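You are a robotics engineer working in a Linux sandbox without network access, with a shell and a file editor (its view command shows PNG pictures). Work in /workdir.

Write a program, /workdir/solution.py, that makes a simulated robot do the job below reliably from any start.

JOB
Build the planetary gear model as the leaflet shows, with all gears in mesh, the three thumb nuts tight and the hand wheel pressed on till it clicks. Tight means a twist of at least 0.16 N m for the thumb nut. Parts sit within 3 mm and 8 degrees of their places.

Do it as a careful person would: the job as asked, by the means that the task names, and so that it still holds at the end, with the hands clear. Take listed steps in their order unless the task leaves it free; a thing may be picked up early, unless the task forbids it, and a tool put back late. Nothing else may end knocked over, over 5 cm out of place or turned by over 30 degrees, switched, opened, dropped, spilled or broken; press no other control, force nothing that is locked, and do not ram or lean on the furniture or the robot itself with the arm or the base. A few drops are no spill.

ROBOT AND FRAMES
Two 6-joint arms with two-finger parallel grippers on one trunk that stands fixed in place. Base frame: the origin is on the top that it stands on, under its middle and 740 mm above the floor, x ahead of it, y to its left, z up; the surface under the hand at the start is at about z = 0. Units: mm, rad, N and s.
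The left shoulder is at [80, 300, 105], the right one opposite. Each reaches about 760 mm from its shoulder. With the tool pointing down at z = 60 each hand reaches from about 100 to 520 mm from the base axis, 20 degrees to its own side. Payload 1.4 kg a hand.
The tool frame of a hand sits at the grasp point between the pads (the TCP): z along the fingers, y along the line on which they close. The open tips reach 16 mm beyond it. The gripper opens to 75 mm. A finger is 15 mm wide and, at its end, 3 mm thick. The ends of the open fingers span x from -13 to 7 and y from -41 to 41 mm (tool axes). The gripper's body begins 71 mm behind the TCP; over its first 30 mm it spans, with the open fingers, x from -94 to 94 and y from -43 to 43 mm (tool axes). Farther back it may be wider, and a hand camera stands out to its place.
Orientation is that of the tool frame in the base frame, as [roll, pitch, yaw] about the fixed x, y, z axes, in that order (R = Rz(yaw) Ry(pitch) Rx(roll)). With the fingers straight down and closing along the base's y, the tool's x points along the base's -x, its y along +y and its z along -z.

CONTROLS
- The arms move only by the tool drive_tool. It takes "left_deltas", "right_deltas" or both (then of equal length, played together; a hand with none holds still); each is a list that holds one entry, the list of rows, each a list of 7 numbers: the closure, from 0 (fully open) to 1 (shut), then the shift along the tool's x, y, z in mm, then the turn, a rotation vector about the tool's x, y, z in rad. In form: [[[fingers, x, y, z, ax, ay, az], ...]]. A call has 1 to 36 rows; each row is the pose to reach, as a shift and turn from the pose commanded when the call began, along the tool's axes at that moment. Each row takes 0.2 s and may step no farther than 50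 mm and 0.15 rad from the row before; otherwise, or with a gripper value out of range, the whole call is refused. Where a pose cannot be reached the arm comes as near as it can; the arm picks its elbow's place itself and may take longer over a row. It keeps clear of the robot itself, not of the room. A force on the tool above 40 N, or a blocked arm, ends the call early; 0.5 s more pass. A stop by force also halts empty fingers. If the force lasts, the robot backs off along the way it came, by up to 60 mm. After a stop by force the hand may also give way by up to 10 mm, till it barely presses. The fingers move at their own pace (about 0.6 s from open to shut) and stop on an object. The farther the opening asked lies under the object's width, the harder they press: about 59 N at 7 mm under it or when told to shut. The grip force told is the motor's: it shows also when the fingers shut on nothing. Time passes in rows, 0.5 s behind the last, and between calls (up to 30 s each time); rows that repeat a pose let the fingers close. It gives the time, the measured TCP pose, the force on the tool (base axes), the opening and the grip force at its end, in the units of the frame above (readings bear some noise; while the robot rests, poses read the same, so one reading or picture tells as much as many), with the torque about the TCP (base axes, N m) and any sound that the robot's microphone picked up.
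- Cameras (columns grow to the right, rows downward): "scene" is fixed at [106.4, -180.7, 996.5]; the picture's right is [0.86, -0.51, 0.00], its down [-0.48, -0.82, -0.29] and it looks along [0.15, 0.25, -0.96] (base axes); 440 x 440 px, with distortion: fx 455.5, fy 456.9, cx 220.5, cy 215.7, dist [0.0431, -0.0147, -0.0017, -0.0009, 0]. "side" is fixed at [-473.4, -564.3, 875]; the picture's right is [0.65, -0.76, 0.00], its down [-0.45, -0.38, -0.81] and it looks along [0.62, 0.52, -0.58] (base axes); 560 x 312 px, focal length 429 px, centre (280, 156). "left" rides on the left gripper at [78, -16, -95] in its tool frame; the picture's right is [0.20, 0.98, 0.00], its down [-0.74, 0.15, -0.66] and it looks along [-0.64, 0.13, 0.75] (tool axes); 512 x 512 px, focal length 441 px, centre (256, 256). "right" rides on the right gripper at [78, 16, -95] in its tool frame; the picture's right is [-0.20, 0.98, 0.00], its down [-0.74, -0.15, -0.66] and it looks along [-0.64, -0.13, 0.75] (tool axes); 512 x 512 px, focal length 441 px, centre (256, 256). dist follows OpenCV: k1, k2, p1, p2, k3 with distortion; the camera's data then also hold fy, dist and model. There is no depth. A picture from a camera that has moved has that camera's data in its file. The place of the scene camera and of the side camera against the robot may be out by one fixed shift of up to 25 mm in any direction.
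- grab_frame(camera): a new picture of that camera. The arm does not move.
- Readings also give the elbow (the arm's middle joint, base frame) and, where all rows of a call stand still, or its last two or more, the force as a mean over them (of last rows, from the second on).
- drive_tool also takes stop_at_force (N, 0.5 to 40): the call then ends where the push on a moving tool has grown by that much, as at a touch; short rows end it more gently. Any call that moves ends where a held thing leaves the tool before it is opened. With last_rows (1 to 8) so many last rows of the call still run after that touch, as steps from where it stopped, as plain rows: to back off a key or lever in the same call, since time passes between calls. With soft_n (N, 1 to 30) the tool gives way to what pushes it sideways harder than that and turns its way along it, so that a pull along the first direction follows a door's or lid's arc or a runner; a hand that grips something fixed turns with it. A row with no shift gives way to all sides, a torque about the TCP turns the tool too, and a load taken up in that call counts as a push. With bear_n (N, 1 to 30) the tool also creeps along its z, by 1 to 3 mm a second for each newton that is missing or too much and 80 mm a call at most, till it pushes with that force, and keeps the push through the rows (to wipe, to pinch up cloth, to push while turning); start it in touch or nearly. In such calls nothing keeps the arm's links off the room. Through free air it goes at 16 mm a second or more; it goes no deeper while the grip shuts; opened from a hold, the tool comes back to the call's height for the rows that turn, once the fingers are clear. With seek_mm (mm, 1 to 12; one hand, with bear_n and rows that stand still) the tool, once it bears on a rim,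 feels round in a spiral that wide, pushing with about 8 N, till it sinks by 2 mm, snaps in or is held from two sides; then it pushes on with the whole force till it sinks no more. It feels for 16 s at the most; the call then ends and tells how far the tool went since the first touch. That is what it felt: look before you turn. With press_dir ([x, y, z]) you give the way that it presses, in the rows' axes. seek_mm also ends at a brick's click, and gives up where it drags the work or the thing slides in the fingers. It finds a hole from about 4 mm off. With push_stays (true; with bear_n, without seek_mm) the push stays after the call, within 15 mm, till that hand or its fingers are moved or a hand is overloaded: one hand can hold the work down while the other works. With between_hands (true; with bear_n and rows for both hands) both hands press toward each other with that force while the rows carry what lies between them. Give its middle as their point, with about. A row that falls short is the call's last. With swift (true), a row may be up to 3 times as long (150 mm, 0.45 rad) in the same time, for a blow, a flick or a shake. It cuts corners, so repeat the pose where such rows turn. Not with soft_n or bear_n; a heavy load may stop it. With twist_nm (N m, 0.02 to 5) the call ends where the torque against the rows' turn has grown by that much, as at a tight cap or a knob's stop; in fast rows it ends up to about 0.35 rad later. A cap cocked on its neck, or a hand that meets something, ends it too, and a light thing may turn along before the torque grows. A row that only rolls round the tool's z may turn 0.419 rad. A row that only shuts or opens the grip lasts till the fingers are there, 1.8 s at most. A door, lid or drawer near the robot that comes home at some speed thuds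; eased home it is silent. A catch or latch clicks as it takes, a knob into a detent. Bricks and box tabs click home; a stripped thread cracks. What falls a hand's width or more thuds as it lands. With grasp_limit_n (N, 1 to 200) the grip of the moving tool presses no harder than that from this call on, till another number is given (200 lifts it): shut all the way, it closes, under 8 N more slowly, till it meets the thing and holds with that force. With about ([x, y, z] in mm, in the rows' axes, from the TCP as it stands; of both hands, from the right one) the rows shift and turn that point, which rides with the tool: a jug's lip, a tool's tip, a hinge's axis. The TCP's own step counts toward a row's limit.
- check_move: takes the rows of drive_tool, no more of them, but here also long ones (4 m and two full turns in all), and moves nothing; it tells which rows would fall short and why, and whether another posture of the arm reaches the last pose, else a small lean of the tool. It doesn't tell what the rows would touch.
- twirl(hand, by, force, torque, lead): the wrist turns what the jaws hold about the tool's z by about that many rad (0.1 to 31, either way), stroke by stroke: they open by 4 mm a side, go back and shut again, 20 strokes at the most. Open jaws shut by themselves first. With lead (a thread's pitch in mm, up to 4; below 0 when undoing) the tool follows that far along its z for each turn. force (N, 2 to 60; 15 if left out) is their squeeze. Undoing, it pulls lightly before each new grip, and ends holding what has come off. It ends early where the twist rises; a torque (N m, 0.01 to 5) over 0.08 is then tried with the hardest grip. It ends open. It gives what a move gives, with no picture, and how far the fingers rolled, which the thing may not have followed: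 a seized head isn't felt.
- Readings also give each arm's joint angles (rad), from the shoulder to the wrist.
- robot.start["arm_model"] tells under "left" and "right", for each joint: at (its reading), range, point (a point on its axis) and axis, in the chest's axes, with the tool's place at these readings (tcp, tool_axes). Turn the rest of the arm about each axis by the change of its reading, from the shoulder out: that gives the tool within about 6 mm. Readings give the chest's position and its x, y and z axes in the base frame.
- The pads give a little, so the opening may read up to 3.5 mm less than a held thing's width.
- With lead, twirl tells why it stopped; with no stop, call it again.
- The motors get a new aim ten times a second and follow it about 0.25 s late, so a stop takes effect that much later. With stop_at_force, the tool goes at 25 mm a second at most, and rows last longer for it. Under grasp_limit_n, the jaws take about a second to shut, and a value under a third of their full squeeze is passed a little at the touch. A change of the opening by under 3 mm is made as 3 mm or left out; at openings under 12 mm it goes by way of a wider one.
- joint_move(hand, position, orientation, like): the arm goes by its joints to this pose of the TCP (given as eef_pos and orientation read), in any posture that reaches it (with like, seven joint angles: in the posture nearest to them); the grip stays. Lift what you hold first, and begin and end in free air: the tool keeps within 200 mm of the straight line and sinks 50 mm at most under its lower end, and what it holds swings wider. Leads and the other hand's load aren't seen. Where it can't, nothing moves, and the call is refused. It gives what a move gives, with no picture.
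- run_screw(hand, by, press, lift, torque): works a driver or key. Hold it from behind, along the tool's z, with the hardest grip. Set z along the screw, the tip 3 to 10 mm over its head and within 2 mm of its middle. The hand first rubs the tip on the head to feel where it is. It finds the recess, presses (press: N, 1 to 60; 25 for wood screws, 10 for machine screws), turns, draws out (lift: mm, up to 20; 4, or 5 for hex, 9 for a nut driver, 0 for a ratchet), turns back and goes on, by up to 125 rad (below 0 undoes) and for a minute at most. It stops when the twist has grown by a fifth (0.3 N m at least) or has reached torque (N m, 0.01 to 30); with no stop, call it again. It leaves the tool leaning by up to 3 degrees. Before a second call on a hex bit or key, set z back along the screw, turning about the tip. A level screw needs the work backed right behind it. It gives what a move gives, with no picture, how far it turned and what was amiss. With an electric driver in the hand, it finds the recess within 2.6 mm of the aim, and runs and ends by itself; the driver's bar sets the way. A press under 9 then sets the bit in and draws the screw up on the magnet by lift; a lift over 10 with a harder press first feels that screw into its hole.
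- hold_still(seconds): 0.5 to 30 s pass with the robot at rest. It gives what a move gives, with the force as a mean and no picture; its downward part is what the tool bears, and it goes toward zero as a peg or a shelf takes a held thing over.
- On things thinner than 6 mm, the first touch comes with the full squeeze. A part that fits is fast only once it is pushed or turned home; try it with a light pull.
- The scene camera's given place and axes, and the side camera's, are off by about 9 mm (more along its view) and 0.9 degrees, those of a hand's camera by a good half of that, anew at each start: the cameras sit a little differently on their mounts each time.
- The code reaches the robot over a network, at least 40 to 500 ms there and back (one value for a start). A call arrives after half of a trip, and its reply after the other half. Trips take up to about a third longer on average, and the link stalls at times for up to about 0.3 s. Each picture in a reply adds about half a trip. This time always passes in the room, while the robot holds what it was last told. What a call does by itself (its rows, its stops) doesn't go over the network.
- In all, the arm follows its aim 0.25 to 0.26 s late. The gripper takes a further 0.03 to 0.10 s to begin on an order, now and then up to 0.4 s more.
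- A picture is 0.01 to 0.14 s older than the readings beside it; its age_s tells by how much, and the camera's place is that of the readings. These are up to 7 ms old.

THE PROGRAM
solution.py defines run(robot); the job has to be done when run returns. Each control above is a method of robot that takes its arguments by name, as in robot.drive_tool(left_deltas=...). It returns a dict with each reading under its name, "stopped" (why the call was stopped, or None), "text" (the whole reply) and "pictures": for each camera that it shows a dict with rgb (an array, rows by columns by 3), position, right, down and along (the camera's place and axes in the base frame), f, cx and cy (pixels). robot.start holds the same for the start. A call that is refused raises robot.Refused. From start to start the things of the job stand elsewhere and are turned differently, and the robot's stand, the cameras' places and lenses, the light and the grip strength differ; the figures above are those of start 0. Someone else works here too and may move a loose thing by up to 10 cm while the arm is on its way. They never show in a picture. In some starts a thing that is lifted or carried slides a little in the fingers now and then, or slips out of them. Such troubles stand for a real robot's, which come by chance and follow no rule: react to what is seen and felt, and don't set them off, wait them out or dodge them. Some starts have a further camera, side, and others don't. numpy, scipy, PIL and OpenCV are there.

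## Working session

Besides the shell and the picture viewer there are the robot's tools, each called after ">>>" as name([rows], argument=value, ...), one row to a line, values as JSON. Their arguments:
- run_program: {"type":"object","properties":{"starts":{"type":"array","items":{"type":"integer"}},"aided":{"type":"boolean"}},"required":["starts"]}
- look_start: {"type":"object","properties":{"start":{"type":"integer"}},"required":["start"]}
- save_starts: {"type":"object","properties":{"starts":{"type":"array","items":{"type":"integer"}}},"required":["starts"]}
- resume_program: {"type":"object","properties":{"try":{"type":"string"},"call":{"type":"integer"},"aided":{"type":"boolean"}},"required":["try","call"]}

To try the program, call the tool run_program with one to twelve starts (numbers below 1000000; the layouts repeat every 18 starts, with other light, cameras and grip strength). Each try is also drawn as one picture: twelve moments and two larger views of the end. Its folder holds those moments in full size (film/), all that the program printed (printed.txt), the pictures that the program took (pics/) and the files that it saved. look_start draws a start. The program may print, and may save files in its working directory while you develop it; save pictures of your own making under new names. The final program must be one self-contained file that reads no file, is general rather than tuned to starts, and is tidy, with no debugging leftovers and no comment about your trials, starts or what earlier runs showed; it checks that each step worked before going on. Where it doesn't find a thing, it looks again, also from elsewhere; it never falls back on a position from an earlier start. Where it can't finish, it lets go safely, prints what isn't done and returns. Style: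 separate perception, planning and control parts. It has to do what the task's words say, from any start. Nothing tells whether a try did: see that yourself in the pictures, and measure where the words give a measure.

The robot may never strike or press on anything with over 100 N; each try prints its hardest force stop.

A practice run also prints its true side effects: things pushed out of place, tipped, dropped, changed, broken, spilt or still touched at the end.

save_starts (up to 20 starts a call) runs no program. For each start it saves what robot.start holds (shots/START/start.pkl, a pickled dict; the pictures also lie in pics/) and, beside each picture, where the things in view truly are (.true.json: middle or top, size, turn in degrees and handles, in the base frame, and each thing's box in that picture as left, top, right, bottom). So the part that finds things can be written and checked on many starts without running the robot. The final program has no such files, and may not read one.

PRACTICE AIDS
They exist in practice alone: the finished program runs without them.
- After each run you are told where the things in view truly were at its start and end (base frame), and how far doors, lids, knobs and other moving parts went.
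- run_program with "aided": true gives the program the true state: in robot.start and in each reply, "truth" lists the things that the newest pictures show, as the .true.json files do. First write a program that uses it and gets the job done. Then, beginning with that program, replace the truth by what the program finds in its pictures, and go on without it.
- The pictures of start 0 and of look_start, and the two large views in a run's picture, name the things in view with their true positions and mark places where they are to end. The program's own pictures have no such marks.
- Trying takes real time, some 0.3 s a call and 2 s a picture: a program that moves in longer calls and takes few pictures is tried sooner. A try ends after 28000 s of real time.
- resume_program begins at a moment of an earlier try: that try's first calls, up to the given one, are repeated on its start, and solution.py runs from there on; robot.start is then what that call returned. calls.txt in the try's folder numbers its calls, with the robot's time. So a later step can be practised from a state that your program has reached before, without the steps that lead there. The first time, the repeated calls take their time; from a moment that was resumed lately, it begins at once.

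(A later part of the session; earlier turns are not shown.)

```bash
cd /workdir; cat src/00_head.py src/10_geometry.py src/20_shapes.py
```

```text
"""Builds the planetary gear model with two arms and their hand cameras.

Lengths are in mm, angles in rad, forces in N. A pose is a 4 x 4 matrix.
The frame of a part lies in the middle of its underside, z up.
"""
import itertools
from dataclasses import dataclass, field

import cv2
import numpy as np
from scipy.spatial.transform import Rotation


# ======================================================================
# Geometry
# ======================================================================

PI = np.pi
UP = np.array([0.0, 0.0, 1.0])
POINTING_DOWN = np.diag([-1.0, 1.0, -1.0])
norm = np.linalg.norm


def rotation(vector):
    return cv2.Rodrigues(np.array(vector, float))[0]


def rotation_vector(R):
    return Rotation.from_matrix(R).as_rotvec()


def rx(a):
    return rotation((a, 0, 0))


def ry(a):
    return rotation((0, a, 0))


def rz(a):
    return rotation((0, 0, a))


def pose(R=None, p=(0, 0, 0)):
    T = np.eye(4)
    if R is not None:
        T[:3, :3] = R
    T[:3, 3] = p
    return T


def shift(x=0.0, y=0.0, z=0.0):
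    return pose(p=(x, y, z))


def inverse(T):
    return pose(T[:3, :3].T, -T[:3, :3].T @ T[:3, 3])


def apply(T, points):
    return np.asarray(points, float) @ T[:3, :3].T + T[:3, 3]


def from_twist(x):
    return pose(rotation(x[3:]), x[:3])


def to_twist(T):
    return np.r_[T[:3, 3], rotation_vector(T[:3, :3])]


def skew(v):
    return np.array([[0, -v[2], v[1]], [v[2], 0, -v[0]], [-v[1], v[0], 0]])


def adjoint(T):
    """Turns a small twist in the frame T into one in T's parent frame."""
    A = np.zeros((6, 6))
    A[:3, :3] = A[3:, 3:] = T[:3, :3]
    A[:3, 3:] = skew(T[:3, 3]) @ T[:3, :3]
    return A


def wrap(angle, period=2 * PI):
    return (angle + period / 2) % period - period / 2


def bearing_of(v):
    return np.arctan2(v[1], v[0])


def yaw_of(T):
    return bearing_of(T[:3, 0])


def tilt_of(T):
    return np.arccos(np.clip(T[2, 2], -1, 1))


def ray(angle):
    return np.array([np.cos(angle), np.sin(angle), 0.0])


def tool_axes(heading, lean=0.0, roll=0.0):
    """Fingers down; the camera looks toward `heading`, and the tips lean that way by `lean`."""
    return rz(heading) @ ry(-lean) @ rx(roll) @ POINTING_DOWN


def information(*sigmas):
    return np.diag(1 / np.square(sigmas))


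class Linkage:
    """Closed-form kinematics of an arm: turns about z, y, y, y, x and z."""

    def __init__(self, model, chest):
        joints = [0, 1, 3, 4, 5, 6]
        point = np.array(model["point"])[joints] + chest
        axis = np.array(model["axis"])[joints]
        tool = pose(Rotation.from_matrix(np.array(model["tool_axes"]).T).as_matrix(), np.array(model["tcp"]) + chest)
        wrist = point[5] + axis[5] * ((point[4] - point[5]) @ axis[5])
        self.foot = np.r_[point[0, :2], point[1, 2]]
        self.collar = norm(point[1] - self.foot)
        self.lengths = norm([point[2] - point[1], point[3] - point[2], wrist - point[3]], axis=1)
        self.hand = tool[:3, :3].T @ (tool[:3, 3] - wrist)
        sense = np.sign(np.sum(self.chain(self.angles(tool))[1] * axis, 1))
        travel = (np.array(model["range"])[joints] - np.array(model["at"])[joints, None]) * sense[:, None]
        self.low, self.high = (self.angles(tool)[:, None] + np.sort(travel)).T

    def chain(self, u, stretch=0.0):
        """The tool's pose, the joints' axes and a point on each of them."""
        upper, fore, neck = self.lengths + stretch
        out, side = ray(u[0]), ray(u[0] + PI / 2)
        pitch = np.cumsum(u[1:4])
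        along = np.outer(np.cos(pitch), out) - np.outer(np.sin(pitch), UP)
        shoulder = self.foot + self.collar * out
        elbow = shoulder + upper * along[0]
        knuckle = elbow + fore * along[1]
        R = rz(u[0]) @ ry(pitch[2])
        wrist = knuckle - neck * R[:, 2]
        R = R @ rx(u[4]) @ rz(u[5])
        axes = np.array([UP, side, side, side, along[2], R[:, 2]])
        R = R @ POINTING_DOWN
        return pose(R, wrist + R @ self.hand), axes, np.array([self.foot, shoulder, elbow, knuckle, wrist, wrist])

    def angles(self, T, stretch=0.0):
        """Joint angles for a pose of the tool, or None if it is too far away."""
        upper, fore, neck = self.lengths + stretch
        wrist = T[:3, 3] - T[:3, :3] @ self.hand - self.foot
        turn = bearing_of(wrist)
        M = rz(-turn) @ T[:3, :3] @ POINTING_DOWN
        pitch = np.arctan2(M[0, 2], M[2, 2])
        x = np.hypot(wrist[0], wrist[1]) - self.collar + neck * np.sin(pitch)
        z = wrist[2] + neck * np.cos(pitch)
        cosine = (x * x + z * z - upper ** 2 - fore ** 2) / (2 * upper * fore)
        if abs(cosine) > 1:
            return None
        bend = np.arccos(cosine)
        lift = -np.arctan2(z, x) - np.arctan2(fore * np.sin(bend), upper + fore * cosine)
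        return np.array([turn, lift, bend, pitch - lift - bend,
                         -np.arcsin(np.clip(M[1, 2], -1, 1)), np.arctan2(M[1, 0], M[1, 1])])

    def margin(self, u):
        """How far the joints are from their ends and from a stretched elbow."""
        if u is None:
            return -1.0
        return min((u - self.low).min(), (self.high - u).min(), (u[2] - 0.35) / 2)


# ======================================================================
# Shapes: what the parts look like. An edge is a row of (point, tangent).
# ======================================================================

def line(a, b, step):
    a, b = np.array(a, float), np.array(b, float)
    length = norm(b - a)
    n = max(1, int(round(length / step)))
    return np.c_[a + (np.arange(n)[:, None] + 0.5) / n * (b - a), np.tile((b - a) / length, (n, 1))]


def arc(r, z, step, middle=0.0, span=2 * PI, centre=(0, 0)):
    n = max(1, int(round(r * span / step)))
    a = middle + ((np.arange(n) + 0.5) / n - 0.5) * span
    return np.c_[centre[0] + r * np.cos(a), centre[1] + r * np.sin(a), z + 0 * a, -np.sin(a), np.cos(a), 0 * a]


def near_arc(r, z, step, eye, centre=(0, 0), far=False):
    return arc(r, z, step, bearing_of(eye[:2] - centre) + PI * far, 2.7, centre)


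def flanks(r, z0, z1, step, eye, centre=(0, 0)):
    """The two lines along which a cylinder's side turns out of sight."""
    d = eye[:2] - centre
    half = np.arccos(min(1, r / max(norm(d), 1e-6)))
    a, b = (np.r_[centre, 0] + r * ray(bearing_of(d) + s * half) for s in (1, -1))
    return np.r_[line(a + z0 * UP, a + z1 * UP, step), line(b + z1 * UP, b + z0 * UP, step)]


def repeated(edges, count):
    turns = [rz(2 * PI * k / count).T for k in range(count)]
    return np.vstack([np.c_[edges[:, :3] @ R, edges[:, 3:] @ R] for R in turns])


def teeth(count, root, tip, root_half, tip_half, z, step):
    """The face outline of a gear that has a tooth on its x axis."""
    return repeated(np.r_[
        line((root, -root_half, z), (tip, -tip_half, z), step), line((tip, tip_half, z), (root, root_half, z), step),
        arc(np.hypot(root, root_half), z, step, PI / count, 2 * PI / count - 2.6 * root_half / root)], count)


def behind_tubes(points, eye, tubes):
    """Which points are hidden by upright tubes (x, y, inner radius, outer radius, bottom, top)."""
    x, y, inner, outer, z0, z1 = np.array(tubes, float).T[:, :, None]
    d = eye - points
    rise = np.where(np.abs(d[:, 2]) < 1e-6, 1e-6, d[:, 2])
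    s0, s1 = np.clip(np.sort([(z0 - points[:, 2]) / rise, (z1 - points[:, 2]) / rise], 0), 0, 1)
    ox, oy = points[:, 0] - x, points[:, 1] - y
    nearest = np.clip(-(ox * d[:, 0] + oy * d[:, 1]) / (d[:, 0] ** 2 + d[:, 1] ** 2 + 1e-9), s0, s1)
    r0, r1, least = (np.hypot(ox + s * d[:, 0], oy + s * d[:, 1]) for s in (s0, s1, nearest))
    return ((s1 > s0) & (least < outer) & (np.maximum(r0, r1) > inner)).any(0)


class Shape:
    name = ""
    radius = height = 0.0
    period = 0.0            # the turn that maps it onto itself; 0 if it is round
    levels = (0.0, 6.0)     # heights at which it may rest: table and parts board
    face = None             # height of the face by which it is found, if not the top
    dark = False            # whether it is darker than anything behind it

    def tubes(self):
        """Tubes that make up the body."""
        return [(0, 0, -1, self.radius, 0, self.height)]

    def edges(self, eye, step):
        raise NotImplementedError

    def hides(self, points, eye, grow):
        return behind_tubes(points, eye, np.array(self.tubes()) + np.array([0, 0, -1, 1, -1, 1]) * grow)

    def outline(self, eye, step):
        edges = self.edges(eye, step)
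        return edges[~self.hides(edges[:, :3], eye, -0.6)]


class Bush(Shape):
    """A round part with a bore. Its full width begins at `foot`; `circles` (radius, height) are seen on it."""

    def __init__(self, name, radius, height, circles, foot=0.0, levels=Shape.levels):
        self.name, self.radius, self.height = name, radius, height
        self.circles, self.foot, self.levels = circles, foot, levels

    def tubes(self):
        return [(0, 0, 4.3, self.radius, self.foot, self.height)]

    def edges(self, eye, step):
        r, h = self.radius, self.height
        return np.vstack([arc(r, h, step), near_arc(r, self.foot, step, eye), flanks(r, self.foot + 0.5, h - 0.5, step, eye)]
                         + [arc(r, z, step) for r, z in self.circles])


class Planet(Shape):
    name, radius, height, period = "planet gear", 20.5, 12.0, PI / 6
    tooth = (14.42, 20.15, 1.85, 0.69)
    bore = 7.45

    def tubes(self):
        return [(0, 0, self.bore, 18.0, 0, self.height)]

    def edges(self, eye, step):
        return np.r_[teeth(12, *self.tooth, self.height, step), arc(self.bore, self.height, step)]


class Sun(Shape):
    name, radius, height, period, face = "sun gear", 20.5, 46.0, PI / 6, 12.0
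    shaft, shoulder, stub, crown = 7.9, 36.0, 4.9, 3.8

    def tubes(self):
        return [(0, 0, -1, 18.0, 0, self.face), (0, 0, -1, self.shaft + 0.3, 0, self.shoulder),
                (0, 0, -1, self.stub, 0, self.height - 0.6)]

    def edges(self, eye, step):
        steep = eye[2] - self.height > norm(eye[:2])
        return np.r_[teeth(12, *Planet.tooth, self.face, step), near_arc(self.shaft, self.face, step, eye),
                     flanks(self.shaft, self.face + 1, self.shoulder - 1, step, eye),
                     flanks(self.stub, self.shoulder + 1, self.height - 1.5, step, eye),
                     near_arc(*((self.stub, self.height - 1.1) if steep else (self.crown, self.height)), step, eye, far=True)]


class Ring(Shape):
    name, radius, height, period = "ring gear", 66.0, 20.0, PI / 18
    tooth = (57.2, 53.6, 2.62, 1.05)

    def tubes(self):
        return [(0, 0, 54.0, self.radius, 0, self.height)]

    def edges(self, eye, step):
        r, h = self.radius, self.height
        return np.r_[arc(r, h, step), near_arc(r, 0, step, eye), flanks(r, 1, h - 1, step, eye),
                     teeth(36, *self.tooth, h, step)]


class Bridge(Shape):
    name, radius, height, period, levels = "bridge", 47.0, 6.0, 2 * PI / 3, (0.0, 6.0, 20.0)
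    span, end, crotch, hole, bore = 36.0, 11.0, 17.2, 4.15, 8.3

    def tubes(self):
        return [(0, 0, self.bore, 17.0, 0, self.height)] + [
            (*r * ray(k * self.period)[:2], inner, 11.5, 0, self.height)
            for k in range(3) for r, inner in ((22, -1), (self.span, self.hole))]

    def rim(self, z, step):
        corner = self.crotch * ray(PI / 3)
        d = corner - self.span * ray(0)
        half = bearing_of(d) - np.arccos(self.end / norm(d))
        a, b = corner + z * UP, self.span * ray(0) + self.end * ray(half) + z * UP
        mirror = np.array([1, -1, 1])
        return repeated(np.r_[line(a * mirror, b * mirror, step), arc(self.end, z, step, 0, 2 * half, (self.span, 0)),
                              line(b, a, step)], 3)

    def edges(self, eye, step):
        low = self.rim(0, step)
        sight = (eye - low[:, :3]) / norm(eye)
        return np.r_[self.rim(self.height, step), low[np.cross(sight, low[:, 3:])[:, 2] > 0.25],
                     repeated(arc(self.hole, self.height, step, centre=(self.span, 0)), 3), arc(self.bore, self.height, step)]


class Wheel(Shape):
    name, radius, height, foot = "hand wheel", 21.9, 22.0, 13.3
    flat, shoulder = 21.25, 21.25

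    def tubes(self):
        return [(0, 0, -1, self.radius, self.foot, self.height), (0, 0, -1, 10.0, 0, self.foot)]

    def edges(self, eye, step):
        return np.r_[near_arc(self.flat, self.height, step, eye, far=True), near_arc(self.radius, self.shoulder, step, eye),
                     near_arc(self.radius, self.foot, step, eye), flanks(self.radius, self.foot, self.shoulder, step, eye)]


class Base(Shape):
    """The slate with its pins. Its frame lies in the middle of its top, x toward a post."""
    name, radius, height, period, levels = "base", 75.0, 0.0, 2 * PI, (25.0,)
    bevel, shank, thread, post_top, thread_foot, pin_top = 1.35, 3.75, 4.03, 51.0, 36.4, 28.0
    posts = [36.0 * ray(k * 2 * PI / 3) for k in range(3)]

    def __init__(self):
        self.mounted = []       # (shape, pose) of the parts that are on it

    def tubes(self):
        pins = [(*p[:2], -1, self.shank, 0, self.post_top - 1) for p in self.posts] + [(0, 0, -1, self.shank, 0, self.pin_top - 2)]
        return pins + [(*apply(T, (x, y, 0))[:2], inner, outer, z0 + T[2, 3], z1 + T[2, 3])
                       for shape, T in self.mounted for x, y, inner, outer, z0, z1 in shape.tubes()]

    def edges(self, eye, step):
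        edges = []
        for k in range(4):
            R = rz(k * PI / 2)
            reach, z = (self.radius, -self.bevel) if eye @ R[:, 0] - self.radius + eye[2] > 0 else (self.radius - self.bevel, 0)
            edges.append(line(R @ (reach, -73, z), R @ (reach, 73, z), 2 * step))
        for c in (p[:2] for p in self.posts):
            edges += [flanks(self.shank, 2, self.thread_foot - 1, 2 * step, eye, c), near_arc(self.shank, 0, step, eye, c),
                      flanks(self.thread, self.thread_foot + 1, self.post_top - 2, step, eye, c),
                      near_arc(self.thread, self.thread_foot, step, eye, c), arc(3.0, self.post_top, step, centre=c)]
        edges += [flanks(self.shank, 2, self.pin_top - 3, 2 * step, eye), near_arc(self.shank, 0, step, eye),
                  near_arc(self.shank, self.pin_top - 1.9, step, eye), arc(2.3, self.pin_top, step)]
        for shape, T in self.mounted:
            if isinstance(shape, Bush):
                edges.append(shape.edges(eye - T[:3, 3], 2 * step) + np.r_[T[:3, 3], 0, 0, 0])
        return np.vstack(edges)


SPACER = Bush("spacer", 9.08, 8.0, [(4.08, 7.35)], foot=0.15)
BEARING = Bush("bearing", 11.05, 7.0, [(9.3, 7.0), (6.0, 7.0)], levels=(0.0, 6.0, 14.0))
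SLEEVE = Bush("sleeve", 6.5, 18.0, [(4.6, 18.0)])
NUT = Bush("thumb nut", 12.15, 15.0, [(3.95, 15.0)], foot=5.1)
PLANET, SUN, RING, BRIDGE, WHEEL = Planet(), Sun(), Ring(), Bridge(), Wheel()

# Corners of the finger on the tool's +y side; y is counted from its pad.
FINGER = np.array([[-52.1, 2.5, -37.3], [-17.95, 0.1, 0.2], [-4.96, 0.07, 14.7], [5.55, 0, 14.4],
                   [6.0, 2.7, 15.3], [6.1, 7.6, -12.4], [6.4, 23.0, -49.6], [6.2, 3.0, -55.0]])
FINGER_ROOT = np.array([[6, 0, -70], [6, 26, -70], [-70, 0, -60], [-70, 20, -60], [6, 0, -12]])
TIP = 16.0


def on_finger(points, side, opening):
    return np.asarray(points, float) * (1, side, 1) + (0, side * opening / 2, 0)


class Fingers(Shape):
    dark = True

    def __init__(self, opening):
        self.opening = opening

    def outline(self, eye, step):
        edges = []
        for side in (1, -1):
            corner = on_finger(FINGER, side, self.opening)
            outside = side * eye[1] - self.opening / 2
            pairs = [(3, 4), (4, 5), (5, 6)] + [(0, 1), (1, 2), (2, 3)] * int(outside < -4) + [(7, 3)] * int(outside > 3)
            for a, b in (corner[list(pair[::side])] for pair in pairs):
                edges.append(line(a + 0.08 * (b - a), b - 0.08 * (b - a), step * (1 if min(a[2], b[2]) > 0 else 2.5)))
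        return np.vstack(edges)
```

```bash
cd /workdir; cat src/30_vision.py
```

```text
# ======================================================================
# Perception: edges in pictures, and shapes fitted to them
# ======================================================================

def sample(image, uv):
    grid = uv.reshape(uv.shape[0], -1, 2).astype(np.float32)
    return cv2.remap(image, grid, None, cv2.INTER_LINEAR, borderMode=cv2.BORDER_REPLICATE).reshape(*uv.shape[:-1], -1)


def oriented_edges(image):
    """Twelve maps of how plain an edge is, from 0 to 1; the normal of map k points at k * 15 degrees."""
    gx, gy = (cv2.Scharr(image, -1, *d, scale=1 / 32) for d in ((1, 0), (0, 1)))
    xx, xy, yy = (cv2.transform(a * b, np.full((1, 3), 1 / 3)) for a, b in ((gx, gx), (gx, gy), (gy, gy)))
    across = np.array([np.sqrt(np.maximum(c * c * xx + 2 * c * s * xy + s * s * yy, 0))
                       for c, s, _ in np.float32([ray(k * PI / 12) for k in range(12)])])
    grade = np.maximum(across - np.roll(across, 6, 0) - 0.5, 0) / (cv2.blur(image.mean(2), (3, 3)) + 25)
    return grade / (grade + 0.05)


def smeared(maps, blur):
    reach = cv2.getStructuringElement(cv2.MORPH_ELLIPSE, (2 * (blur // 2) + 1,) * 2)
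    return np.array([cv2.GaussianBlur(cv2.dilate(m, reach), (0, 0), 0.6 * blur) for m in maps])


@dataclass
class Fit:
    """A shape fitted to a picture. The edges' cost of a twist x from `pose` is x'Hx - 2b'x."""
    pose: np.ndarray        # in the camera's frame
    H: np.ndarray
    b: np.ndarray
    score: float            # how well the visible outline lies on edges, 0 to 1
    seen: float             # the share of the outline that is in view


class Picture:
    def __init__(self, frame, balance=1.0):
        self.frame, self.rgb, self.f = frame, frame["rgb"], frame["f"]
        self.centre = np.array([frame["cx"], frame["cy"]]) - 0.5
        axes = np.stack([frame["right"], frame["down"], frame["along"]], 1)
        self.reported = pose(Rotation.from_matrix(axes).as_matrix(), frame["position"])
        self.clear = np.ones(self.rgb.shape[:2], bool)
        self.rebalance(balance)

    def rebalance(self, balance):
        self.image = cv2.GaussianBlur(np.float32(self.rgb * balance), (0, 0), 0.6)
        self.gx = cv2.Scharr(self.image, -1, 1, 0, scale=1 / 32)
        self.gy = cv2.Scharr(self.image, -1, 0, 1, scale=1 / 32)
        self.light = cv2.GaussianBlur(self.image.mean(2), (0, 0), 2)
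        self.maps = {}

    def project(self, points):
        return self.centre + self.f * points[..., :2] / np.maximum(points[..., 2:], 1)

    def mask_gripper(self, mount, opening):
        pieces = [[(x, y, z) for x in (8, -60) for y in (-60, 60) for z in (-64, -85)]]
        for side in (1, -1):
            pieces += [on_finger(p, side, opening) for p in (FINGER[1:6], np.r_[FINGER[[0, 1, 5, 6, 7]], FINGER_ROOT])]
        mask = np.zeros(self.clear.shape, np.uint8)
        for piece in pieces:
            cv2.fillConvexPoly(mask, cv2.convexHull(np.round(self.project(apply(inverse(mount), piece))).astype(np.int32)), 1)
        self.clear = cv2.dilate(mask, np.ones((7, 7), np.uint8)) == 0

    def shows(self, uv):
        size = np.array(self.clear.shape[::-1])
        at = np.clip(np.round(uv), 0, size - 1).astype(int)
        return ((at > 1) & (at < size - 2)).all(-1) & self.clear[at[..., 1], at[..., 0]]

    def trace(self, T, edges):
        """Edges as points in the camera's frame, their pixels and their normals in the picture."""
        points = apply(T, edges[:, :3])
        uv = self.project(points)
        t = self.project(points + 0.1 * edges[:, 3:] @ T[:3, :3].T) - uv
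        return points, uv, t[:, ::-1] * (-1, 1) / (norm(t, axis=1)[:, None] + 1e-9)

    def contrast(self, uv, normal, along=(0.0,), dark=False):
        """Strength of the edges with these normals at these pixels: raw, and graded from 0 to 1.

        With `dark`, only edges count whose darker side is the one the normal points to."""
        tangent = normal[..., ::-1] * (-1, 1)
        gx, gy = (np.mean([sample(g, uv + k * tangent) for k in along], 0) for g in (self.gx, self.gy))
        across, aslant = (np.sqrt(np.mean((gx * d[..., :1] + gy * d[..., 1:]) ** 2, -1)) for d in (normal, tangent))
        grade = np.maximum(across - aslant - 0.4, 0) / (sample(self.light, uv)[..., 0] + 25)
        if dark:
            grade *= np.sum(gx * normal[..., :1] + gy * normal[..., 1:], -1) < 0
        return across, grade / (grade + 0.04) * self.shows(uv)

    def nearest_edges(self, uv, normal, reach, dark):
        """For each pixel, the offset along its normal to the likeliest edge, and that edge's grade."""
        steps = np.arange(-reach - 0.5, reach + 0.51, 0.5)
        raw, grade = self.contrast(uv[:, None] + steps[:, None] * normal[:, None], normal[:, None], (-1, 0, 1), dark)
        a, b, c = raw[:, :-2], raw[:, 1:-1], raw[:, 2:]
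        grade = grade[:, 1:-1] * ((b >= a) & (b > c))
        offset = steps[1:-1] + np.clip(0.25 * (a - c) / np.minimum(a - 2 * b + c, -1e-6), -0.5, 0.5)
        best = np.arange(len(uv)), np.argmax(grade * np.exp(-(offset / reach) ** 2), 1)
        return offset[best], grade[best]

    def visible(self, shape, T, others=(), spacing=3.0, slop=1.0):
        """The edges of a shape at T that should be in view, and their share of its outline."""
        eye = inverse(T)[:3, 3]
        edges = shape.outline(eye, spacing * norm(eye) / self.f)
        points = apply(T, edges[:, :3])
        keep = self.shows(self.project(points)) & (points[:, 2] > 20)
        for other, place in others:
            back = inverse(place)
            keep &= ~other.hides(apply(back, points), back[:3, 3], slop)
        return edges[keep], keep.mean() if len(keep) else 0.0

    def sensitivity(self, T, edges, points, normal):
        """How far each edge moves along its normal, in pixels, for a twist of the shape."""
        g = self.f / points[:, 2:] * np.c_[normal, -np.sum(normal * points[:, :2], 1) / points[:, 2]] @ T[:3, :3]
        return np.c_[g, np.cross(edges[:, :3], g)]

    def edge_maps(self, blur):
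        if blur not in self.maps:
            self.maps[blur] = smeared(self.edge_maps(0), blur) if blur else oriented_edges(self.image) * self.clear
        return self.maps[blur]

    def search(self, shape, T, covariance, others=(), count=400):
        """The pose near T at which a shape meets most edges, found by a shrinking random search."""
        edges = self.visible(shape, T, others)[0]
        if len(edges) < 6:
            return T
        edges = edges[np.linspace(0, len(edges) - 1, min(len(edges), 140)).astype(int)]
        points, _, normal = self.trace(T, edges)
        J = self.sensitivity(T, edges, points, normal)
        stiffness, prior = J.T @ J / len(J), np.linalg.inv(covariance)
        spread = np.sqrt(np.trace(stiffness @ covariance))
        facing = np.round(bearing_of(normal.T) * 12 / PI).astype(int) % 12
        random = np.random.default_rng(0)
        x = random.standard_normal((3 * count, 6)) @ np.linalg.cholesky(covariance).T
        for blur in [b for b in (6, 6, 4, 4) if b < 0.6 * spread] + [2, 2, 1, 1]:
            turned = np.einsum("kij,nj->kni", Rotation.from_rotvec(x[:, 3:]).as_matrix(), edges[:, :3], optimize=True)
            at = np.clip(np.round(self.project(apply(T, turned + x[:, None, :3]))), 0, self.clear.shape[0] - 1).astype(int)
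            score = self.edge_maps(blur)[facing, at[..., 1], at[..., 0]].mean(1) - 0.003 * np.sum(x @ prior * x, 1)
            best = x[np.argsort(-score)[:count // 16]]
            stride = np.linalg.cholesky(np.linalg.inv(stiffness / (0.4 * blur) ** 2 + 4 * prior))
            x = np.r_[best, np.repeat(best, 16, 0) + random.standard_normal((16 * len(best), 6)) @ stride.T]
        return T @ from_twist(best[0])

    def fit(self, shape, T, prior, reaches=(4, 3, 2, 2), others=(), mean=None):
        """Fits a shape's pose to the edges near it; `prior` is the information about `mean`, in the shape's frame."""
        mean = T if mean is None else mean
        for reach in reaches:
            edges, seen = self.visible(shape, T, others)
            if len(edges) < 6:
                return Fit(T, np.zeros((6, 6)), np.zeros(6), 0.0, 0.0)
            points, uv, normal = self.trace(T, edges)
            offset, grade = self.nearest_edges(uv, normal, reach, shape.dark)
            J = self.sensitivity(T, edges, points, normal)
            x, away, scale = np.zeros(6), to_twist(inverse(mean) @ T), max(0.6, 0.3 * reach)
            for _ in range(4):
                weight = grade / (1 + ((offset - J @ x) / scale) ** 2) ** 2 / scale ** 2
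                H, b = J.T @ (J * weight[:, None]), J.T @ (weight * offset)
                x = np.linalg.solve(H + prior, b - prior @ away)
            T = T @ from_twist(x)
        return Fit(T, H, b - H @ x, np.mean(grade * np.exp(-0.5 * ((offset - J @ x) / 0.8) ** 2)), seen)


def nominal_mount(side):
    """Where a hand's camera is meant to sit, in the tool's frame."""
    s = 1 if side == "left" else -1
    right, along = np.array([0.203 * s, 0.979, 0]), np.array([-0.643, 0.1333 * s, 0.754])
    return pose(Rotation.from_matrix(np.stack([right, np.cross(along, right), along], 1)).as_matrix(), (77.8, -16 * s, -94.5))


def measure_mount(pictures, side, opening):
    """Where the camera really sits, from the outline of the dark fingers in its pictures."""
    picture = Picture({**pictures[0].frame, "rgb": np.mean([p.rgb for p in pictures], 0)})
    fingers, nominal = Fingers(opening), inverse(nominal_mount(side))
    steps = np.arange(-50.0, 51, 2)
    shifts = np.array(list(itertools.product(steps, steps)))
    light = np.log(picture.image.mean(2) + 15)
    back = adjoint(nominal)
    prior = back.T @ information(5, 5, 5, 0.006, 0.006, 0.006) @ back
    fits = []
    for depth in (-8, 0, 8):
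        T = shift(z=depth) @ nominal
        _, uv, normal = picture.trace(T, picture.visible(fingers, T, spacing=8)[0])
        outside, inside = (sample(light, uv[:, None] + shifts + k * normal[:, None]) for k in (-5, 5))
        T = shift(*shifts[np.tanh(2 * (outside - inside)).mean(0).argmax()] * 130 / picture.f) @ T
        fits.append(picture.fit(fingers, T, prior, (10, 7, 5, 4, 3, 2, 2), mean=nominal))
    return inverse(max(fits, key=lambda f: f.score).pose)


class Ground:
    """A picture laid flat on a level plane, to search it for the faces of parts."""
    RANGE = 480.0

    def __init__(self, picture, camera, z, grain):
        self.z, self.grain = z, grain
        corners = np.array([(u, v, 1.0) for u in (-0.58, 0.58) for v in (-0.58, 0, 0.58)]) @ camera[:3, :3].T
        corners *= ((camera[2, 3] - z) / np.maximum(-corners[:, 2], 0.05))[:, None]
        corners = camera[:2, 3] + corners[:, :2] * np.minimum(1, self.RANGE / norm(corners, axis=1))[:, None]
        self.origin = corners.min(0) - 30
        x, y = np.meshgrid(*(np.arange(a, b, grain) for a, b in zip(self.origin, corners.max(0) + 30)))
        points = apply(inverse(camera), np.dstack([x, y, z + 0 * x]))
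        uv = picture.project(points)
        self.shown = (picture.shows(uv) & (points[..., 2] > 20) & (norm(points, axis=2) < self.RANGE)).astype(np.float32)
        self.rgb = sample(cv2.GaussianBlur(picture.image, (0, 0), 0.6 * grain), uv)
        self.grades = oriented_edges(self.rgb) * self.shown

    def total(self, maps, offsets):
        """The mean of these maps, each read at its offset from every cell."""
        cells = np.round(offsets / self.grain).astype(int)
        h, w = self.shown.shape
        out = np.zeros((h, w), np.float32)
        for source, (i, j) in zip(maps, cells):
            if abs(i) < w and abs(j) < h:
                out[max(-j, 0):h - max(j, 0), max(-i, 0):w - max(i, 0)] += source[max(j, 0):h + min(j, 0), max(i, 0):w + min(i, 0)]
        return out / len(cells)

    def search(self, edges, spots, colour, turns, blur, least, count):
        """Poses of the best matches to a face that has these edges, and this colour at these spots."""
        grades = smeared(self.grades, blur)
        colour = np.float32(colour(self.rgb)) * self.shown
        scores = []
        for turn in turns:
            R = rz(turn).T
            facing = np.round((bearing_of(edges[:, 3:].T) + turn + PI / 2) * 12 / PI).astype(int) % 12
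            at = (edges[:, :3] @ R)[:, :2]
            if turn == turns[0] or len(turns) > 4:
                shown = np.maximum(self.total([self.shown] * len(at), at), 0.65)
                tint = self.total([colour] * len(spots), (spots @ R)[:, :2]) / shown
            scores.append(self.total([grades[k] for k in facing], at) / shown * np.minimum(tint, 1))
        best, which = np.max(scores, 0), np.argmax(scores, 0)
        found = []
        while len(found) < count and best.max() > least:
            j, i = np.unravel_index(best.argmax(), best.shape)
            found.append(pose(rz(turns[which[j, i]]), (*(self.origin + self.grain * np.array([i, j])), self.z)))
            cv2.circle(best, (int(i), int(j)), int(min(np.abs(edges[:, :2]).max(), 30) / self.grain) + 1, 0, -1)
        return found


def ramp(x, low, high):
    return np.clip((x - low) / (high - low), 0, 1)


def find_base(picture, camera, base, loose, others=()):
    """The best fit of the base anywhere in a picture, or None. `loose` allows for an uncalibrated camera."""
    ground = Ground(picture, camera, base.levels[0], 3.0)
    bright = np.percentile(ground.rgb.max(2)[ground.shown > 0], 75)

    def slate(rgb):
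        return ramp(rgb.max(2) / bright, 1.0, 0.72) * ramp(rgb.min(2) / (rgb.max(2) + 8), 0.5, 0.65)

    square = repeated(line((75, -70, 0), (75, 70, 0), 16), 4)
    spots = np.r_[square[::2, :3] * 0.8, square[1::3, :3] * 0.5]
    prior = information(12, 12, 12, 0.05, 0.05, 0.06) if loose else information(8, 8, 2, 0.01, 0.01, 0.06)
    fits = []
    for T in ground.search(square, spots, slate, np.arange(0, PI / 2, PI / 36), 3 if loose else 2, 0.1, 2):
        for k in range(4):
            start = inverse(camera) @ T @ pose(rz(k * PI / 2))
            start = picture.search(base, start, np.linalg.inv(prior), others)
            fits.append(picture.fit(base, start, prior, (5, 4, 3, 2, 2), others))
    best = max(fits, key=lambda f: f.score * min(f.seen, 0.6), default=None)
    return best if best and best.score > 0.45 and best.seen > 0.55 else None


def red(rgb):
    return ramp(rgb[..., 1] / (rgb[..., 0] + 1), 0.66, 0.45) * ramp(rgb[..., 0], 20, 40)


def yellow(rgb):
    return ramp((rgb[..., 1] - rgb[..., 2]) / (rgb[..., 0] + 10), 0.27, 0.42)


def white(rgb):
    return ramp(rgb[..., 2] / (rgb[..., 0] + 1), 0.55, 0.72) * ramp(rgb.min(-1), 50, 90)


def black(rgb):
    return ramp(rgb.max(-1), 85, 45)


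def blue(rgb):
    return ramp(rgb[..., 2] / (rgb[..., 0] + 10), 1.25, 1.7)


def brass(rgb):
    return np.maximum(yellow(rgb), ramp(rgb[..., 0], 130, 200) * ramp(rgb[..., 2] / (rgb[..., 0] + 1), 1.02, 0.92))


def any_colour(rgb):
    return np.ones(rgb.shape[:-1])


# For each part, the large ones first: the colour of its face, the radius of a circle there
# that has this colour, and the height at which to look for the face.
LOOKS = {RING: (blue, 62.0, 26), BRIDGE: (any_colour, 13.0, 26), WHEEL: (red, 14.0, 26), SUN: (red, 12.0, 12),
         PLANET: (yellow, 11.0, 12), BEARING: (red, 7.7, 20), NUT: (brass, 8.0, 20), SPACER: (white, 6.8, 12),
         SLEEVE: (black, 3.0, 20)}


def face_height(shape):
    return shape.face or shape.height


def colour_match(picture, shape, T):
    """How well a shape at T (in the camera's frame) has its colour, from 0 to 1."""
    colour, radius, _ = LOOKS[shape]
    spots = arc(radius, face_height(shape), radius / 4)
    if shape in (NUT, SLEEVE):
        colour = yellow if shape is NUT else black
        spots = arc(shape.radius, (shape.foot + shape.height) / 2, 1.0, bearing_of(inverse(T)[:3, 3]), 1.8)
    uv = picture.project(apply(T, spots[:, :3]))
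    uv = uv[picture.shows(uv)]
    return float(colour(sample(picture.image, uv[None])).mean()) if len(uv) else 0.5


def steepness(T):
    """The sine of the angle at which the camera looks down on the face of a shape at T."""
    return inverse(T)[2, 3] / norm(T[:3, 3])


def fit_shape(picture, shape, T, covariance, others=(), shaded=False):
    """Fits a shape that is believed to be at T, with this covariance. Colours count unless it is in the hand's shade."""
    covariance = np.array(covariance)
    if not shape.period:
        covariance[5] = covariance[:, 5] = 0
        covariance[5, 5] = 1e-8
    start = picture.search(shape, T, covariance, others)
    fit = picture.fit(shape, start, np.linalg.inv(covariance), (3, 2, 2), others, T)
    if steepness(fit.pose) < 0.25 or shape in LOOKS and not shaded and colour_match(picture, shape, fit.pose) < 0.4:
        fit.score *= 0.5
    return fit


def detect(picture, camera, shapes, wanted, others=()):
    """Finds parts of these shapes that `others` do not account for, at poses for which `wanted` holds."""
    grounds, found, others = {}, [], list(others)
    for shape in (s for s in LOOKS if s in shapes):
        colour, radius, z = LOOKS[shape]
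        grain = 2.0 if shape.radius > 21 else 1.25
        if (z, grain) not in grounds:
            grounds[z, grain] = Ground(picture, camera, z, grain)
        edges = shape.edges(1000 * UP, 1.0)
        edges = edges[np.abs(edges[:, 2] - face_height(shape) + 0.7) < 0.8]
        edges = edges[np.linspace(0, len(edges) - 1, 48).astype(int)]
        turns = np.arange(0, shape.period, PI / 24) if shape.period else [0.0]
        for T in grounds[z, grain].search(edges, arc(radius, 0, radius / 2)[:, :3], colour, turns, 2, 0.2, 7):
            T = T @ shift(z=-face_height(shape))
            start = inverse(camera) @ T
            if not wanted(shape, T) or picture.visible(shape, start, others, slop=2.5)[1] < 0.5:
                continue
            sight = (T[:3, 3] - camera[:3, 3]) @ T[:3, :3] / (camera[2, 3] - z)
            covariance = np.diag([1.5, 1.5, 1.0, 0.015, 0.015, 0.1]) ** 2 + np.pad(25 * np.outer(sight, sight), (0, 3))
            fit = fit_shape(picture, shape, start, covariance, others)
            if fit.score < 0.66:
                leaning = fit_shape(picture, shape, start, covariance + np.diag([2, 2, 2, 0.2, 0.2, 0]) ** 2, others)
                fit = leaning if leaning.score > fit.score + 0.08 else fit
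            if fit.score > 0.5 and fit.seen > 0.6 and wanted(shape, camera @ fit.pose):
                found.append((shape, fit))
                others.append((shape, fit.pose))
    return found
```

```bash
cd /workdir; cat src/40_map.py src/45_scene.py
```

```text
# ======================================================================
# Perception: one estimate of the arms' true kinematics and of where things lie
# ======================================================================

class ArmModel:
    """An arm's linkage with the errors that its readings do not show."""

    SPREAD = dict(offset=[0.05] * 6, gain=[0.01] * 6, sag=[1e-6, 0.005, 0.005, 0.015, 0.02, 1e-6], play=[0.002] * 6,
                  stretch=[1.5] * 3, foot=[15, 15, 15, 0.007, 0.007], mount=[0.4, 0.3, 0.4, 0.002, 0.002, 0.002])
    SIGMA = np.concatenate(list(SPREAD.values()))
    MIDDLE = np.array([0.0, -1.0, 1.3, -0.3, 0.0, 0.0])
    PLAY = 0.0015

    def __init__(self, linkage, side, mount):
        self.linkage, self.side, self.seen_mount = linkage, side, mount
        self.balance = np.ones(3)       # gains that make grey things grey in its camera
        self.set(np.zeros(len(self.SIGMA)))

    def set(self, x):
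        self.x = x
        parts = np.split(x * self.SIGMA, np.cumsum([len(v) for v in self.SPREAD.values()])[:-1])
        self.offset, self.gain, self.sag, self.play, self.stretch, foot, mount = parts
        self.stand = shift(*self.linkage.foot) @ from_twist(np.r_[foot, 0]) @ shift(*-self.linkage.foot)
        self.mount = self.seen_mount @ from_twist(mount)

    def load(self, u):
        """The torque of the arm's own weight about each joint, roughly, in N m."""
        T, axes, points = self.linkage.chain(u)
        centres = np.r_[(points[1:4] + points[2:5]) / 2, [0.7 * points[5] + 0.3 * T[:3, 3]]]
        carried = np.array([1.2, 1.0, 0.5, 1.0]) * (np.array([1, 2, 3, 5]) >= np.arange(6)[:, None])
        lever = carried @ centres - carried.sum(1)[:, None] * points
        return np.sum(np.cross(lever, -0.00981 * UP) * axes, 1)

    def joint_error(self, u, slack, load):
        return self.offset + self.gain * (u - self.MIDDLE) + self.sag * load + self.play * slack

    def tool(self, u, slack):
        """The tool's true pose at these joint readings; `slack` (-1 to 1) tells which way each joint last moved."""
        return self.stand @ self.linkage.chain(u + self.joint_error(u, slack, self.load(u)), self.stretch)[0]

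    def readings(self, T, slack=0.0):
        """The joint readings at which the tool is truly at T, or None."""
        true = u = self.linkage.angles(inverse(self.stand) @ T, self.stretch)
        if true is None:
            return None
        for _ in range(2):
            u = true - self.joint_error(u, slack, self.load(u))
        return u

    def camera(self, u, slack, load):
        """The camera's pose, and how the errors move it (as twists in the world's frame)."""
        T, axes, points = self.linkage.chain(u + self.joint_error(u, slack, load), self.stretch)
        C = self.stand @ T @ self.mount
        joints = np.c_[np.cross(points, axes), axes].T
        links = np.diff(points[1:5], axis=0)
        arm = np.c_[joints, joints * (u - self.MIDDLE), joints * load, joints * slack,
                    np.c_[links / norm(links, axis=1)[:, None], np.zeros((3, 3))].T]
        J = np.c_[adjoint(self.stand) @ arm, adjoint(shift(*self.linkage.foot))[:, :5], adjoint(C)]
        return C, J * self.SIGMA


@dataclass(eq=False)
class Thing:
    shape: Shape
    pose: np.ndarray
    level: float = None     # the height of what it lies flat on, if that is known
    scores: dict = field(default_factory=dict)

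    @property
    def position(self):
        return self.pose[:3, 3]


@dataclass(eq=False)
class View:
    """One picture: the arm's state, what was fitted in it, and the error that is the picture's own."""
    arm: ArmModel
    u: np.ndarray
    slack: np.ndarray
    picture: Picture
    fits: dict = field(default_factory=dict)
    jitter: np.ndarray = field(default_factory=lambda: np.zeros(6))
    number: object = field(default_factory=object)

    @property
    def tool(self):
        return self.arm.tool(self.u, self.slack) @ from_twist(self.jitter)

    @property
    def camera(self):
        return self.tool @ self.arm.mount


class Map:
    """Least-squares estimate over all views. Older views are folded into a Gaussian prior."""

    JITTER = information(0.35, 0.35, 0.35, 0.0018, 0.0018, 0.0018)
    FLOOR = np.diag([0.05, 0.05, 0.05, 0.002, 0.002, 0.002]) ** 2

    def __init__(self, arms):
        self.arms, self.things, self.views = list(arms), [], []
        size = len(self.arms) * len(ArmModel.SIGMA)
        self.H, self.b, self.covariance = np.eye(size), np.zeros(size), np.eye(size)
        self.anchors = {}

    def columns(self, item):
        n = len(ArmModel.SIGMA)
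        if isinstance(item, ArmModel):
            return n * self.arms.index(item) + np.arange(n)
        return n * len(self.arms) + 6 * self.things.index(item) + np.arange(6)

    def add(self, shape, T, spread=(30, 30, 30, 0.5, 0.5, 0.5)):
        thing = Thing(shape, T, shape.levels[0] if isinstance(shape, Base) else None)
        self.things.append(thing)
        self.anchors[thing] = T
        self.H, self.b, self.covariance = np.pad(self.H, (0, 6)), np.pad(self.b, (0, 6)), np.pad(self.covariance, (0, 6))
        self.H[-6:, -6:], self.covariance[-6:, -6:] = information(*spread), np.diag(np.square(spread))
        return thing

    def remove(self, thing):
        """Drops a thing, but keeps what it has told about the arms."""
        if any(thing in view.fits for view in self.views):
            self.fold()
        out = self.columns(thing)
        self.add_rest(thing, self.H, self.b, self.state()[out])
        keep = np.setdiff1d(np.arange(len(self.b)), out)
        gain = self.H[np.ix_(keep, out)] @ np.linalg.inv(self.H[np.ix_(out, out)])
        self.H, self.b = self.H[np.ix_(keep, keep)] - gain @ self.H[np.ix_(out, keep)], self.b[keep] - gain @ self.b[out]
        self.covariance = self.covariance[np.ix_(keep, keep)]
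        self.things.remove(thing)
        del self.anchors[thing]

    def state(self):
        return np.concatenate([arm.x for arm in self.arms] + [to_twist(inverse(self.anchors[t]) @ t.pose) for t in self.things])

    def add_rest(self, thing, H, b, at=np.zeros(6)):
        """Adds the belief that a thing lies flat on its level; `at` is the state in which it has its present pose."""
        if thing.level is not None:
            R = thing.pose[:3, :3]
            J = np.zeros((3, 6))
            J[0, :3], J[1:, 3:] = R[2] / 0.25, -(R @ skew(UP))[:2] / 0.002
            miss = np.r_[(thing.level - thing.position[2]) / 0.25, -R[:2, 2] / 0.002]
            c = self.columns(thing)
            H[np.ix_(c, c)] += J.T @ J
            b[c] += J.T @ (miss + J @ at)

    def choose_levels(self, H, b):
        """Decides from the pictures alone which parts lie flat, and on what."""
        covariance = np.linalg.inv(H)
        step = covariance @ b
        for thing in (t for t in self.things if not isinstance(t.shape, Base)):
            c = self.columns(thing)
            T = thing.pose @ from_twist(step[c])
            doubt = np.sqrt(np.diag(covariance)[c])
            level = min(thing.shape.levels, key=lambda z: abs(z - T[2, 3]))
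            flat = doubt[2] < 1.3 and abs(level - T[2, 3]) < 2 and tilt_of(T) < 0.035 + 2 * min(norm(doubt[3:5]), 0.025)
            thing.level = level if flat else None

    def equations(self, view):
        """The normal equations of a view: over its jitter, then its arm and its things."""
        C, arm = view.arm.camera(view.u, view.slack, view.arm.load(view.u))
        moves = np.c_[adjoint(C @ inverse(view.arm.mount)), arm]
        C = view.camera
        n = moves.shape[1]
        H, b = np.zeros((n + 6 * len(view.fits),) * 2), np.zeros(n + 6 * len(view.fits))
        for k, (thing, fit) in enumerate(view.fits.items()):
            soften = np.linalg.inv(np.eye(6) + fit.H @ self.FLOOR)
            Hk, bk = soften @ fit.H, soften @ fit.b
            error = to_twist(inverse(fit.pose) @ inverse(C) @ thing.pose)
            weight = 1 / np.sqrt(1 + error @ Hk @ error / 30)
            J = np.c_[-adjoint(inverse(thing.pose)) @ moves, np.eye(6)]
            c = np.r_[:n, n + 6 * k:n + 6 * k + 6]
            H[np.ix_(c, c)] += weight * J.T @ Hk @ J
            b[c] += weight * J.T @ (bk - Hk @ error)
        weight = 1 / (1 + view.jitter @ self.JITTER @ view.jitter / 50)
        H[:6, :6] += weight * self.JITTER
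        b[:6] -= weight * self.JITTER @ view.jitter
        own = np.linalg.solve(H[:6, :6], np.c_[H[:6, 6:], b[:6]])
        columns = np.concatenate([self.columns(item) for item in [view.arm, *view.fits]])
        return columns, H[6:, 6:] - H[6:, :6] @ own[:, :-1], b[6:] - H[6:, :6] @ own[:, -1], own

    def solve(self, rounds=2):
        for _ in range(rounds):
            H, b = self.H.copy(), self.b - self.H @ self.state()
            parts = [self.equations(view) for view in self.views]
            for c, Hv, bv, _ in parts:
                H[np.ix_(c, c)] += Hv
                b[c] += bv
            for thing in (t for t in self.things if isinstance(t.shape, Base)):
                self.add_rest(thing, H, b)
            self.choose_levels(H, b)
            for thing in (t for t in self.things if not isinstance(t.shape, Base)):
                self.add_rest(thing, H, b)
            step = np.linalg.solve(H, b)
            for arm in self.arms:
                arm.set(arm.x + step[self.columns(arm)])
            for thing in self.things:
                thing.pose = thing.pose @ from_twist(step[self.columns(thing)])
            for view, (c, _, _, own) in zip(self.views, parts):
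                view.jitter = view.jitter + own[:, -1] - own[:, :-1] @ step[c]
        self.covariance = np.linalg.inv(H)

    def fold(self):
        """Moves all open views into the prior."""
        self.b = self.b - self.H @ self.state()
        self.anchors = {thing: thing.pose for thing in self.things}
        for c, Hv, bv, _ in map(self.equations, self.views):
            self.H[np.ix_(c, c)] += Hv
            self.b[c] += bv
        self.b += self.H @ self.state()
        self.views = []

    def doubt(self, view, thing):
        """Covariance of a thing's pose against a view's camera, in the thing's frame."""
        C, arm = view.arm.camera(view.u, view.slack, view.arm.load(view.u))
        back = adjoint(inverse(thing.pose))
        J, K = np.c_[-back @ arm, np.eye(6)], back @ adjoint(C @ inverse(view.arm.mount))
        c = np.r_[self.columns(view.arm), self.columns(thing)]
        return J @ self.covariance[np.ix_(c, c)] @ J.T + K @ np.linalg.inv(self.JITTER) @ K.T


def trust(thing):
    """The evidence that a part is where the map has it."""
    return sum(max(score - 0.5, -0.12) for score in thing.scores.values())


class Floor:
    """What the table top looks like from above: bare, covered by a wooden board, or neither."""
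    ORIGIN, GRAIN, SIZE = np.array([-60.0, -700.0]), 3.0, (240, 480)

    def __init__(self):
        self.votes = np.zeros((3, *self.SIZE), np.float32)
        self.points = np.dstack([*np.indices(self.SIZE) * self.GRAIN + self.ORIGIN[:, None, None], np.full(self.SIZE, 4.0)])

    def add(self, view):
        points = apply(inverse(view.camera), self.points)
        uv = view.picture.project(points)
        weight = view.picture.shows(uv) * (points[..., 2] > 20) * ramp(norm(points, axis=2), 450, 200) ** 2
        r, g, b = np.moveaxis(sample(view.picture.image, uv), 2, 0) + 1
        wood = (b / r < 0.7) & (g / r < 0.9) & (g / r > 0.55) & (r > 35)
        bare = (np.abs(b / r - 1) < 0.22) & (np.abs(g / r - 1) < 0.14) & (r > 45)
        self.votes += weight * np.array([bare, wood, ~(wood | bare)])

    def at(self, grid, points):
        cells = np.clip(np.round((np.asarray(points)[..., :2] - self.ORIGIN) / self.GRAIN).astype(int), 0, np.array(self.SIZE) - 1)
        return grid[cells[..., 0], cells[..., 1]]

    def heights(self):
        wood = np.uint8(self.votes[1] > self.votes[0])
        wood = cv2.morphologyEx(cv2.morphologyEx(wood, cv2.MORPH_OPEN, np.ones((3, 3))), cv2.MORPH_CLOSE, np.ones((13, 13)))
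        return 6.0 * cv2.morphologyEx(wood, cv2.MORPH_OPEN, np.ones((17, 17)))

    def room(self):
        """The distance from each cell to the nearest one that is not bare table."""
        bare = np.uint8(self.votes[0] > self.votes[1] + self.votes[2])
        return self.GRAIN * cv2.distanceTransform(cv2.morphologyEx(bare, cv2.MORPH_CLOSE, np.ones((2, 2))), cv2.DIST_L2, 3)


class Scene:
    """Keeps track of the base and of the loose parts through the views of both hands."""

    def __init__(self, arms):
        self.map, self.floor = Map(arms), Floor()
        self.model, self.base = Base(), None
        self.greys = {}         # for each calibrated arm, the colours in which its camera saw the slate

    @property
    def parts(self):
        return [thing for thing in self.map.things if thing is not self.base]

    def bodies(self, but=None):
        """Everything known to stand about, as (shape, pose)."""
        return [(t.shape, t.pose) for t in self.map.things if t is not but and (t is self.base or trust(t) > 0)]

    def in_front(self, view, but=None, extra=()):
        """The bodies near a view's line of sight, in the camera's frame."""
        back = inverse(view.camera)
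        bodies = [(shape, back @ T) for shape, T in [*self.bodies(but), *extra]]
        return [(shape, T) for shape, T in bodies if T[2, 3] > 0 and (np.abs(T[:2, 3]) < 0.6 * T[2, 3] + 1.5 * shape.radius).all()]

    def track(self, view, thing, extra=(), least=0.6):
        """Fits a known thing where it should be in a view. None if it is not in sight."""
        T = inverse(view.camera) @ thing.pose
        if norm(T[:3, 3]) > (600 if thing is self.base else 430) or steepness(T) < 0.3:
            return None
        others = self.in_front(view, thing, extra)
        if view.picture.visible(thing.shape, T, others)[1] < least:
            return None
        slack = (0.5, 0.5, 0.5, 0, 0, 0) if thing is self.base else (1.5, 1.5, 1.5, 0.01, 0.01, 0.01)
        return fit_shape(view.picture, thing.shape, T, 4 * self.map.doubt(view, thing) + np.diag(slack) ** 2, others)

    def observe(self, view, extra=(), parts=None):
        """Refines the map with what a view shows of the base and of these parts (of all, if none are named)."""
        if view not in self.map.views:
            self.map.views.append(view)
        if view.arm not in self.greys and not self.calibrate(view):
            return
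        for group in ([self.base], self.parts if parts is None else parts):
            for thing in (t for t in group if t not in view.fits):
                fit = self.track(view, thing, extra, 0.35 if thing is self.base else 0.6)
                if fit:
                    thing.scores[view.number] = fit.score
                    if fit.score > (0.42 if thing is self.base else 0.48):
                        view.fits[thing] = fit
            self.map.solve(1)
        if self.base in view.fits and not self.model.mounted:
            self.balance(view)

    def calibrate(self, view):
        """Ties an arm to the map by a first sight of the base."""
        fit = find_base(view.picture, view.camera, self.model, loose=True)
        if fit:
            self.base = self.base or self.map.add(self.model, view.camera @ fit.pose)
            view.fits[self.base], self.greys[view.arm] = fit, []
            self.map.solve(4)
        return fit is not None

    def balance(self, view):
        uv = view.picture.project(apply(view.fits[self.base].pose, arc(58, 0, 10)[:, :3]))
        uv = uv[view.picture.shows(uv)]
        if len(uv) > 15:
            grey = np.median(sample(view.picture.rgb, uv[None])[0], 0) + 1.0
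            self.greys[view.arm].append(grey / grey.mean())
            view.arm.balance = 1 / np.median(self.greys[view.arm], 0)

    def explore(self, view, shapes):
        """Adds the parts of these shapes that a view shows and the map lacks."""
        def wanted(shape, T):
            known = any(t.shape is shape and norm(t.position[:2] - T[:2, 3]) < 1.5 * shape.radius for t in self.parts)
            return not known and -10 < T[2, 3] < 32 and tilt_of(T) < 0.8 and -50 < T[0, 3] < 600

        for shape, fit in detect(view.picture, view.camera, shapes, wanted, self.in_front(view)):
            thing = self.map.add(shape, view.camera @ fit.pose, (10, 10, 10, 0.2, 0.2, 0.2))
            thing.scores[view.number], view.fits[thing] = fit.score, fit
        self.map.solve(2)

    def discard(self, thing):
        for view in self.map.views:
            view.fits.pop(thing, None)
        self.map.remove(thing)

    def weed(self):
        """Checks all parts against all open views, and drops those that these do not bear out."""
        for _ in range(2):
            for view in self.map.views:
                self.observe(view)
                view.picture.maps.clear()
            kept = []
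            for thing in sorted(self.parts, key=trust, reverse=True):
                clash = any(max(t.shape.radius, thing.shape.radius) < 25 and norm(t.position - thing.position)
                            < 0.8 * (t.shape.radius + thing.shape.radius) for t in kept)
                if trust(thing) > 0 and not clash:
                    kept.append(thing)
                else:
                    self.discard(thing)

    def settle(self):
        """Notes what the open views show of the table top, and closes them."""
        for view in self.map.views:
            if view.arm in self.greys:
                self.floor.add(view)
        self.map.fold()

    def renew(self, thing, spread, T=None):
        """Allows for a thing having been moved by about this much, or to T. Gives its new entry in the map."""
        new = self.map.add(thing.shape, thing.pose if T is None else T, spread)
        new.scores = dict(thing.scores)
        self.base = new if thing is self.base else self.base
        self.map.remove(thing)
        return new

    def fit_held(self, view, load):
        """Measures how a part lies in the fingers; it may have slid since it was taken."""
        back, others = inverse(view.arm.mount), self.in_front(view)
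        others = [(shape, T) for shape, T in others if shape is self.model]
        to_part = adjoint(pose(load.expected[:3, :3].T))
        firm, slid = (to_part @ np.diag(s) ** 2 @ to_part.T for s in ((0.8, 0.5, 0.7, 0.008, 0.02, 0.05), (4, 1, 4, 0.03, 0.15, 0.15)))
        fit = fit_shape(view.picture, load.shape, back @ load.expected, firm, others, shaded=True)
        other = fit_shape(view.picture, load.shape, back @ load.pose, slid, others, shaded=True)
        if other.score > fit.score + 0.05:
            fit, load.expected = other, view.arm.mount @ other.pose
        if fit.score > 0.4:
            load.pose = view.arm.mount @ fit.pose
        return fit

    def fit_mounted(self, view, shape, seat, extra=(), turn=0.02, lift=1.0):
        """Fits a part near a seat on the base. Gives its pose in the base's frame, and the fit."""
        rest = Base()
        rest.mounted = [(s, T) for s, T in self.model.mounted if s is not shape or norm(T[:3, 3] - seat[:3, 3]) > 1]
        base = inverse(view.camera) @ self.base.pose
        others = [(rest, base)] + [(s, inverse(view.camera) @ T) for s, T in extra]
        fit = fit_shape(view.picture, shape, base @ seat, np.diag([0.6, 0.6, lift, 0.02 * lift, 0.02 * lift, turn]) ** 2, others, shaded=True)
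        return inverse(base) @ fit.pose, fit

    def fit_gears(self, view, extra=()):
        """Measures how the mounted gears are turned."""
        for k, (shape, T) in enumerate(self.model.mounted):
            if shape in (SUN, PLANET):
                found, fit = self.fit_mounted(view, shape, T, extra, turn=0.15, lift=0.3)
                if fit.score > 0.4 and fit.seen > 0.2:
                    self.model.mounted[k] = shape, pose(rz(yaw_of(found)), T[:3, 3])


@dataclass
class Load:
    """A part in a hand: its pose in the tool's frame as measured, and as the grasp lets one expect."""
    shape: Shape
    pose: np.ndarray
    expected: np.ndarray
    width: float
```

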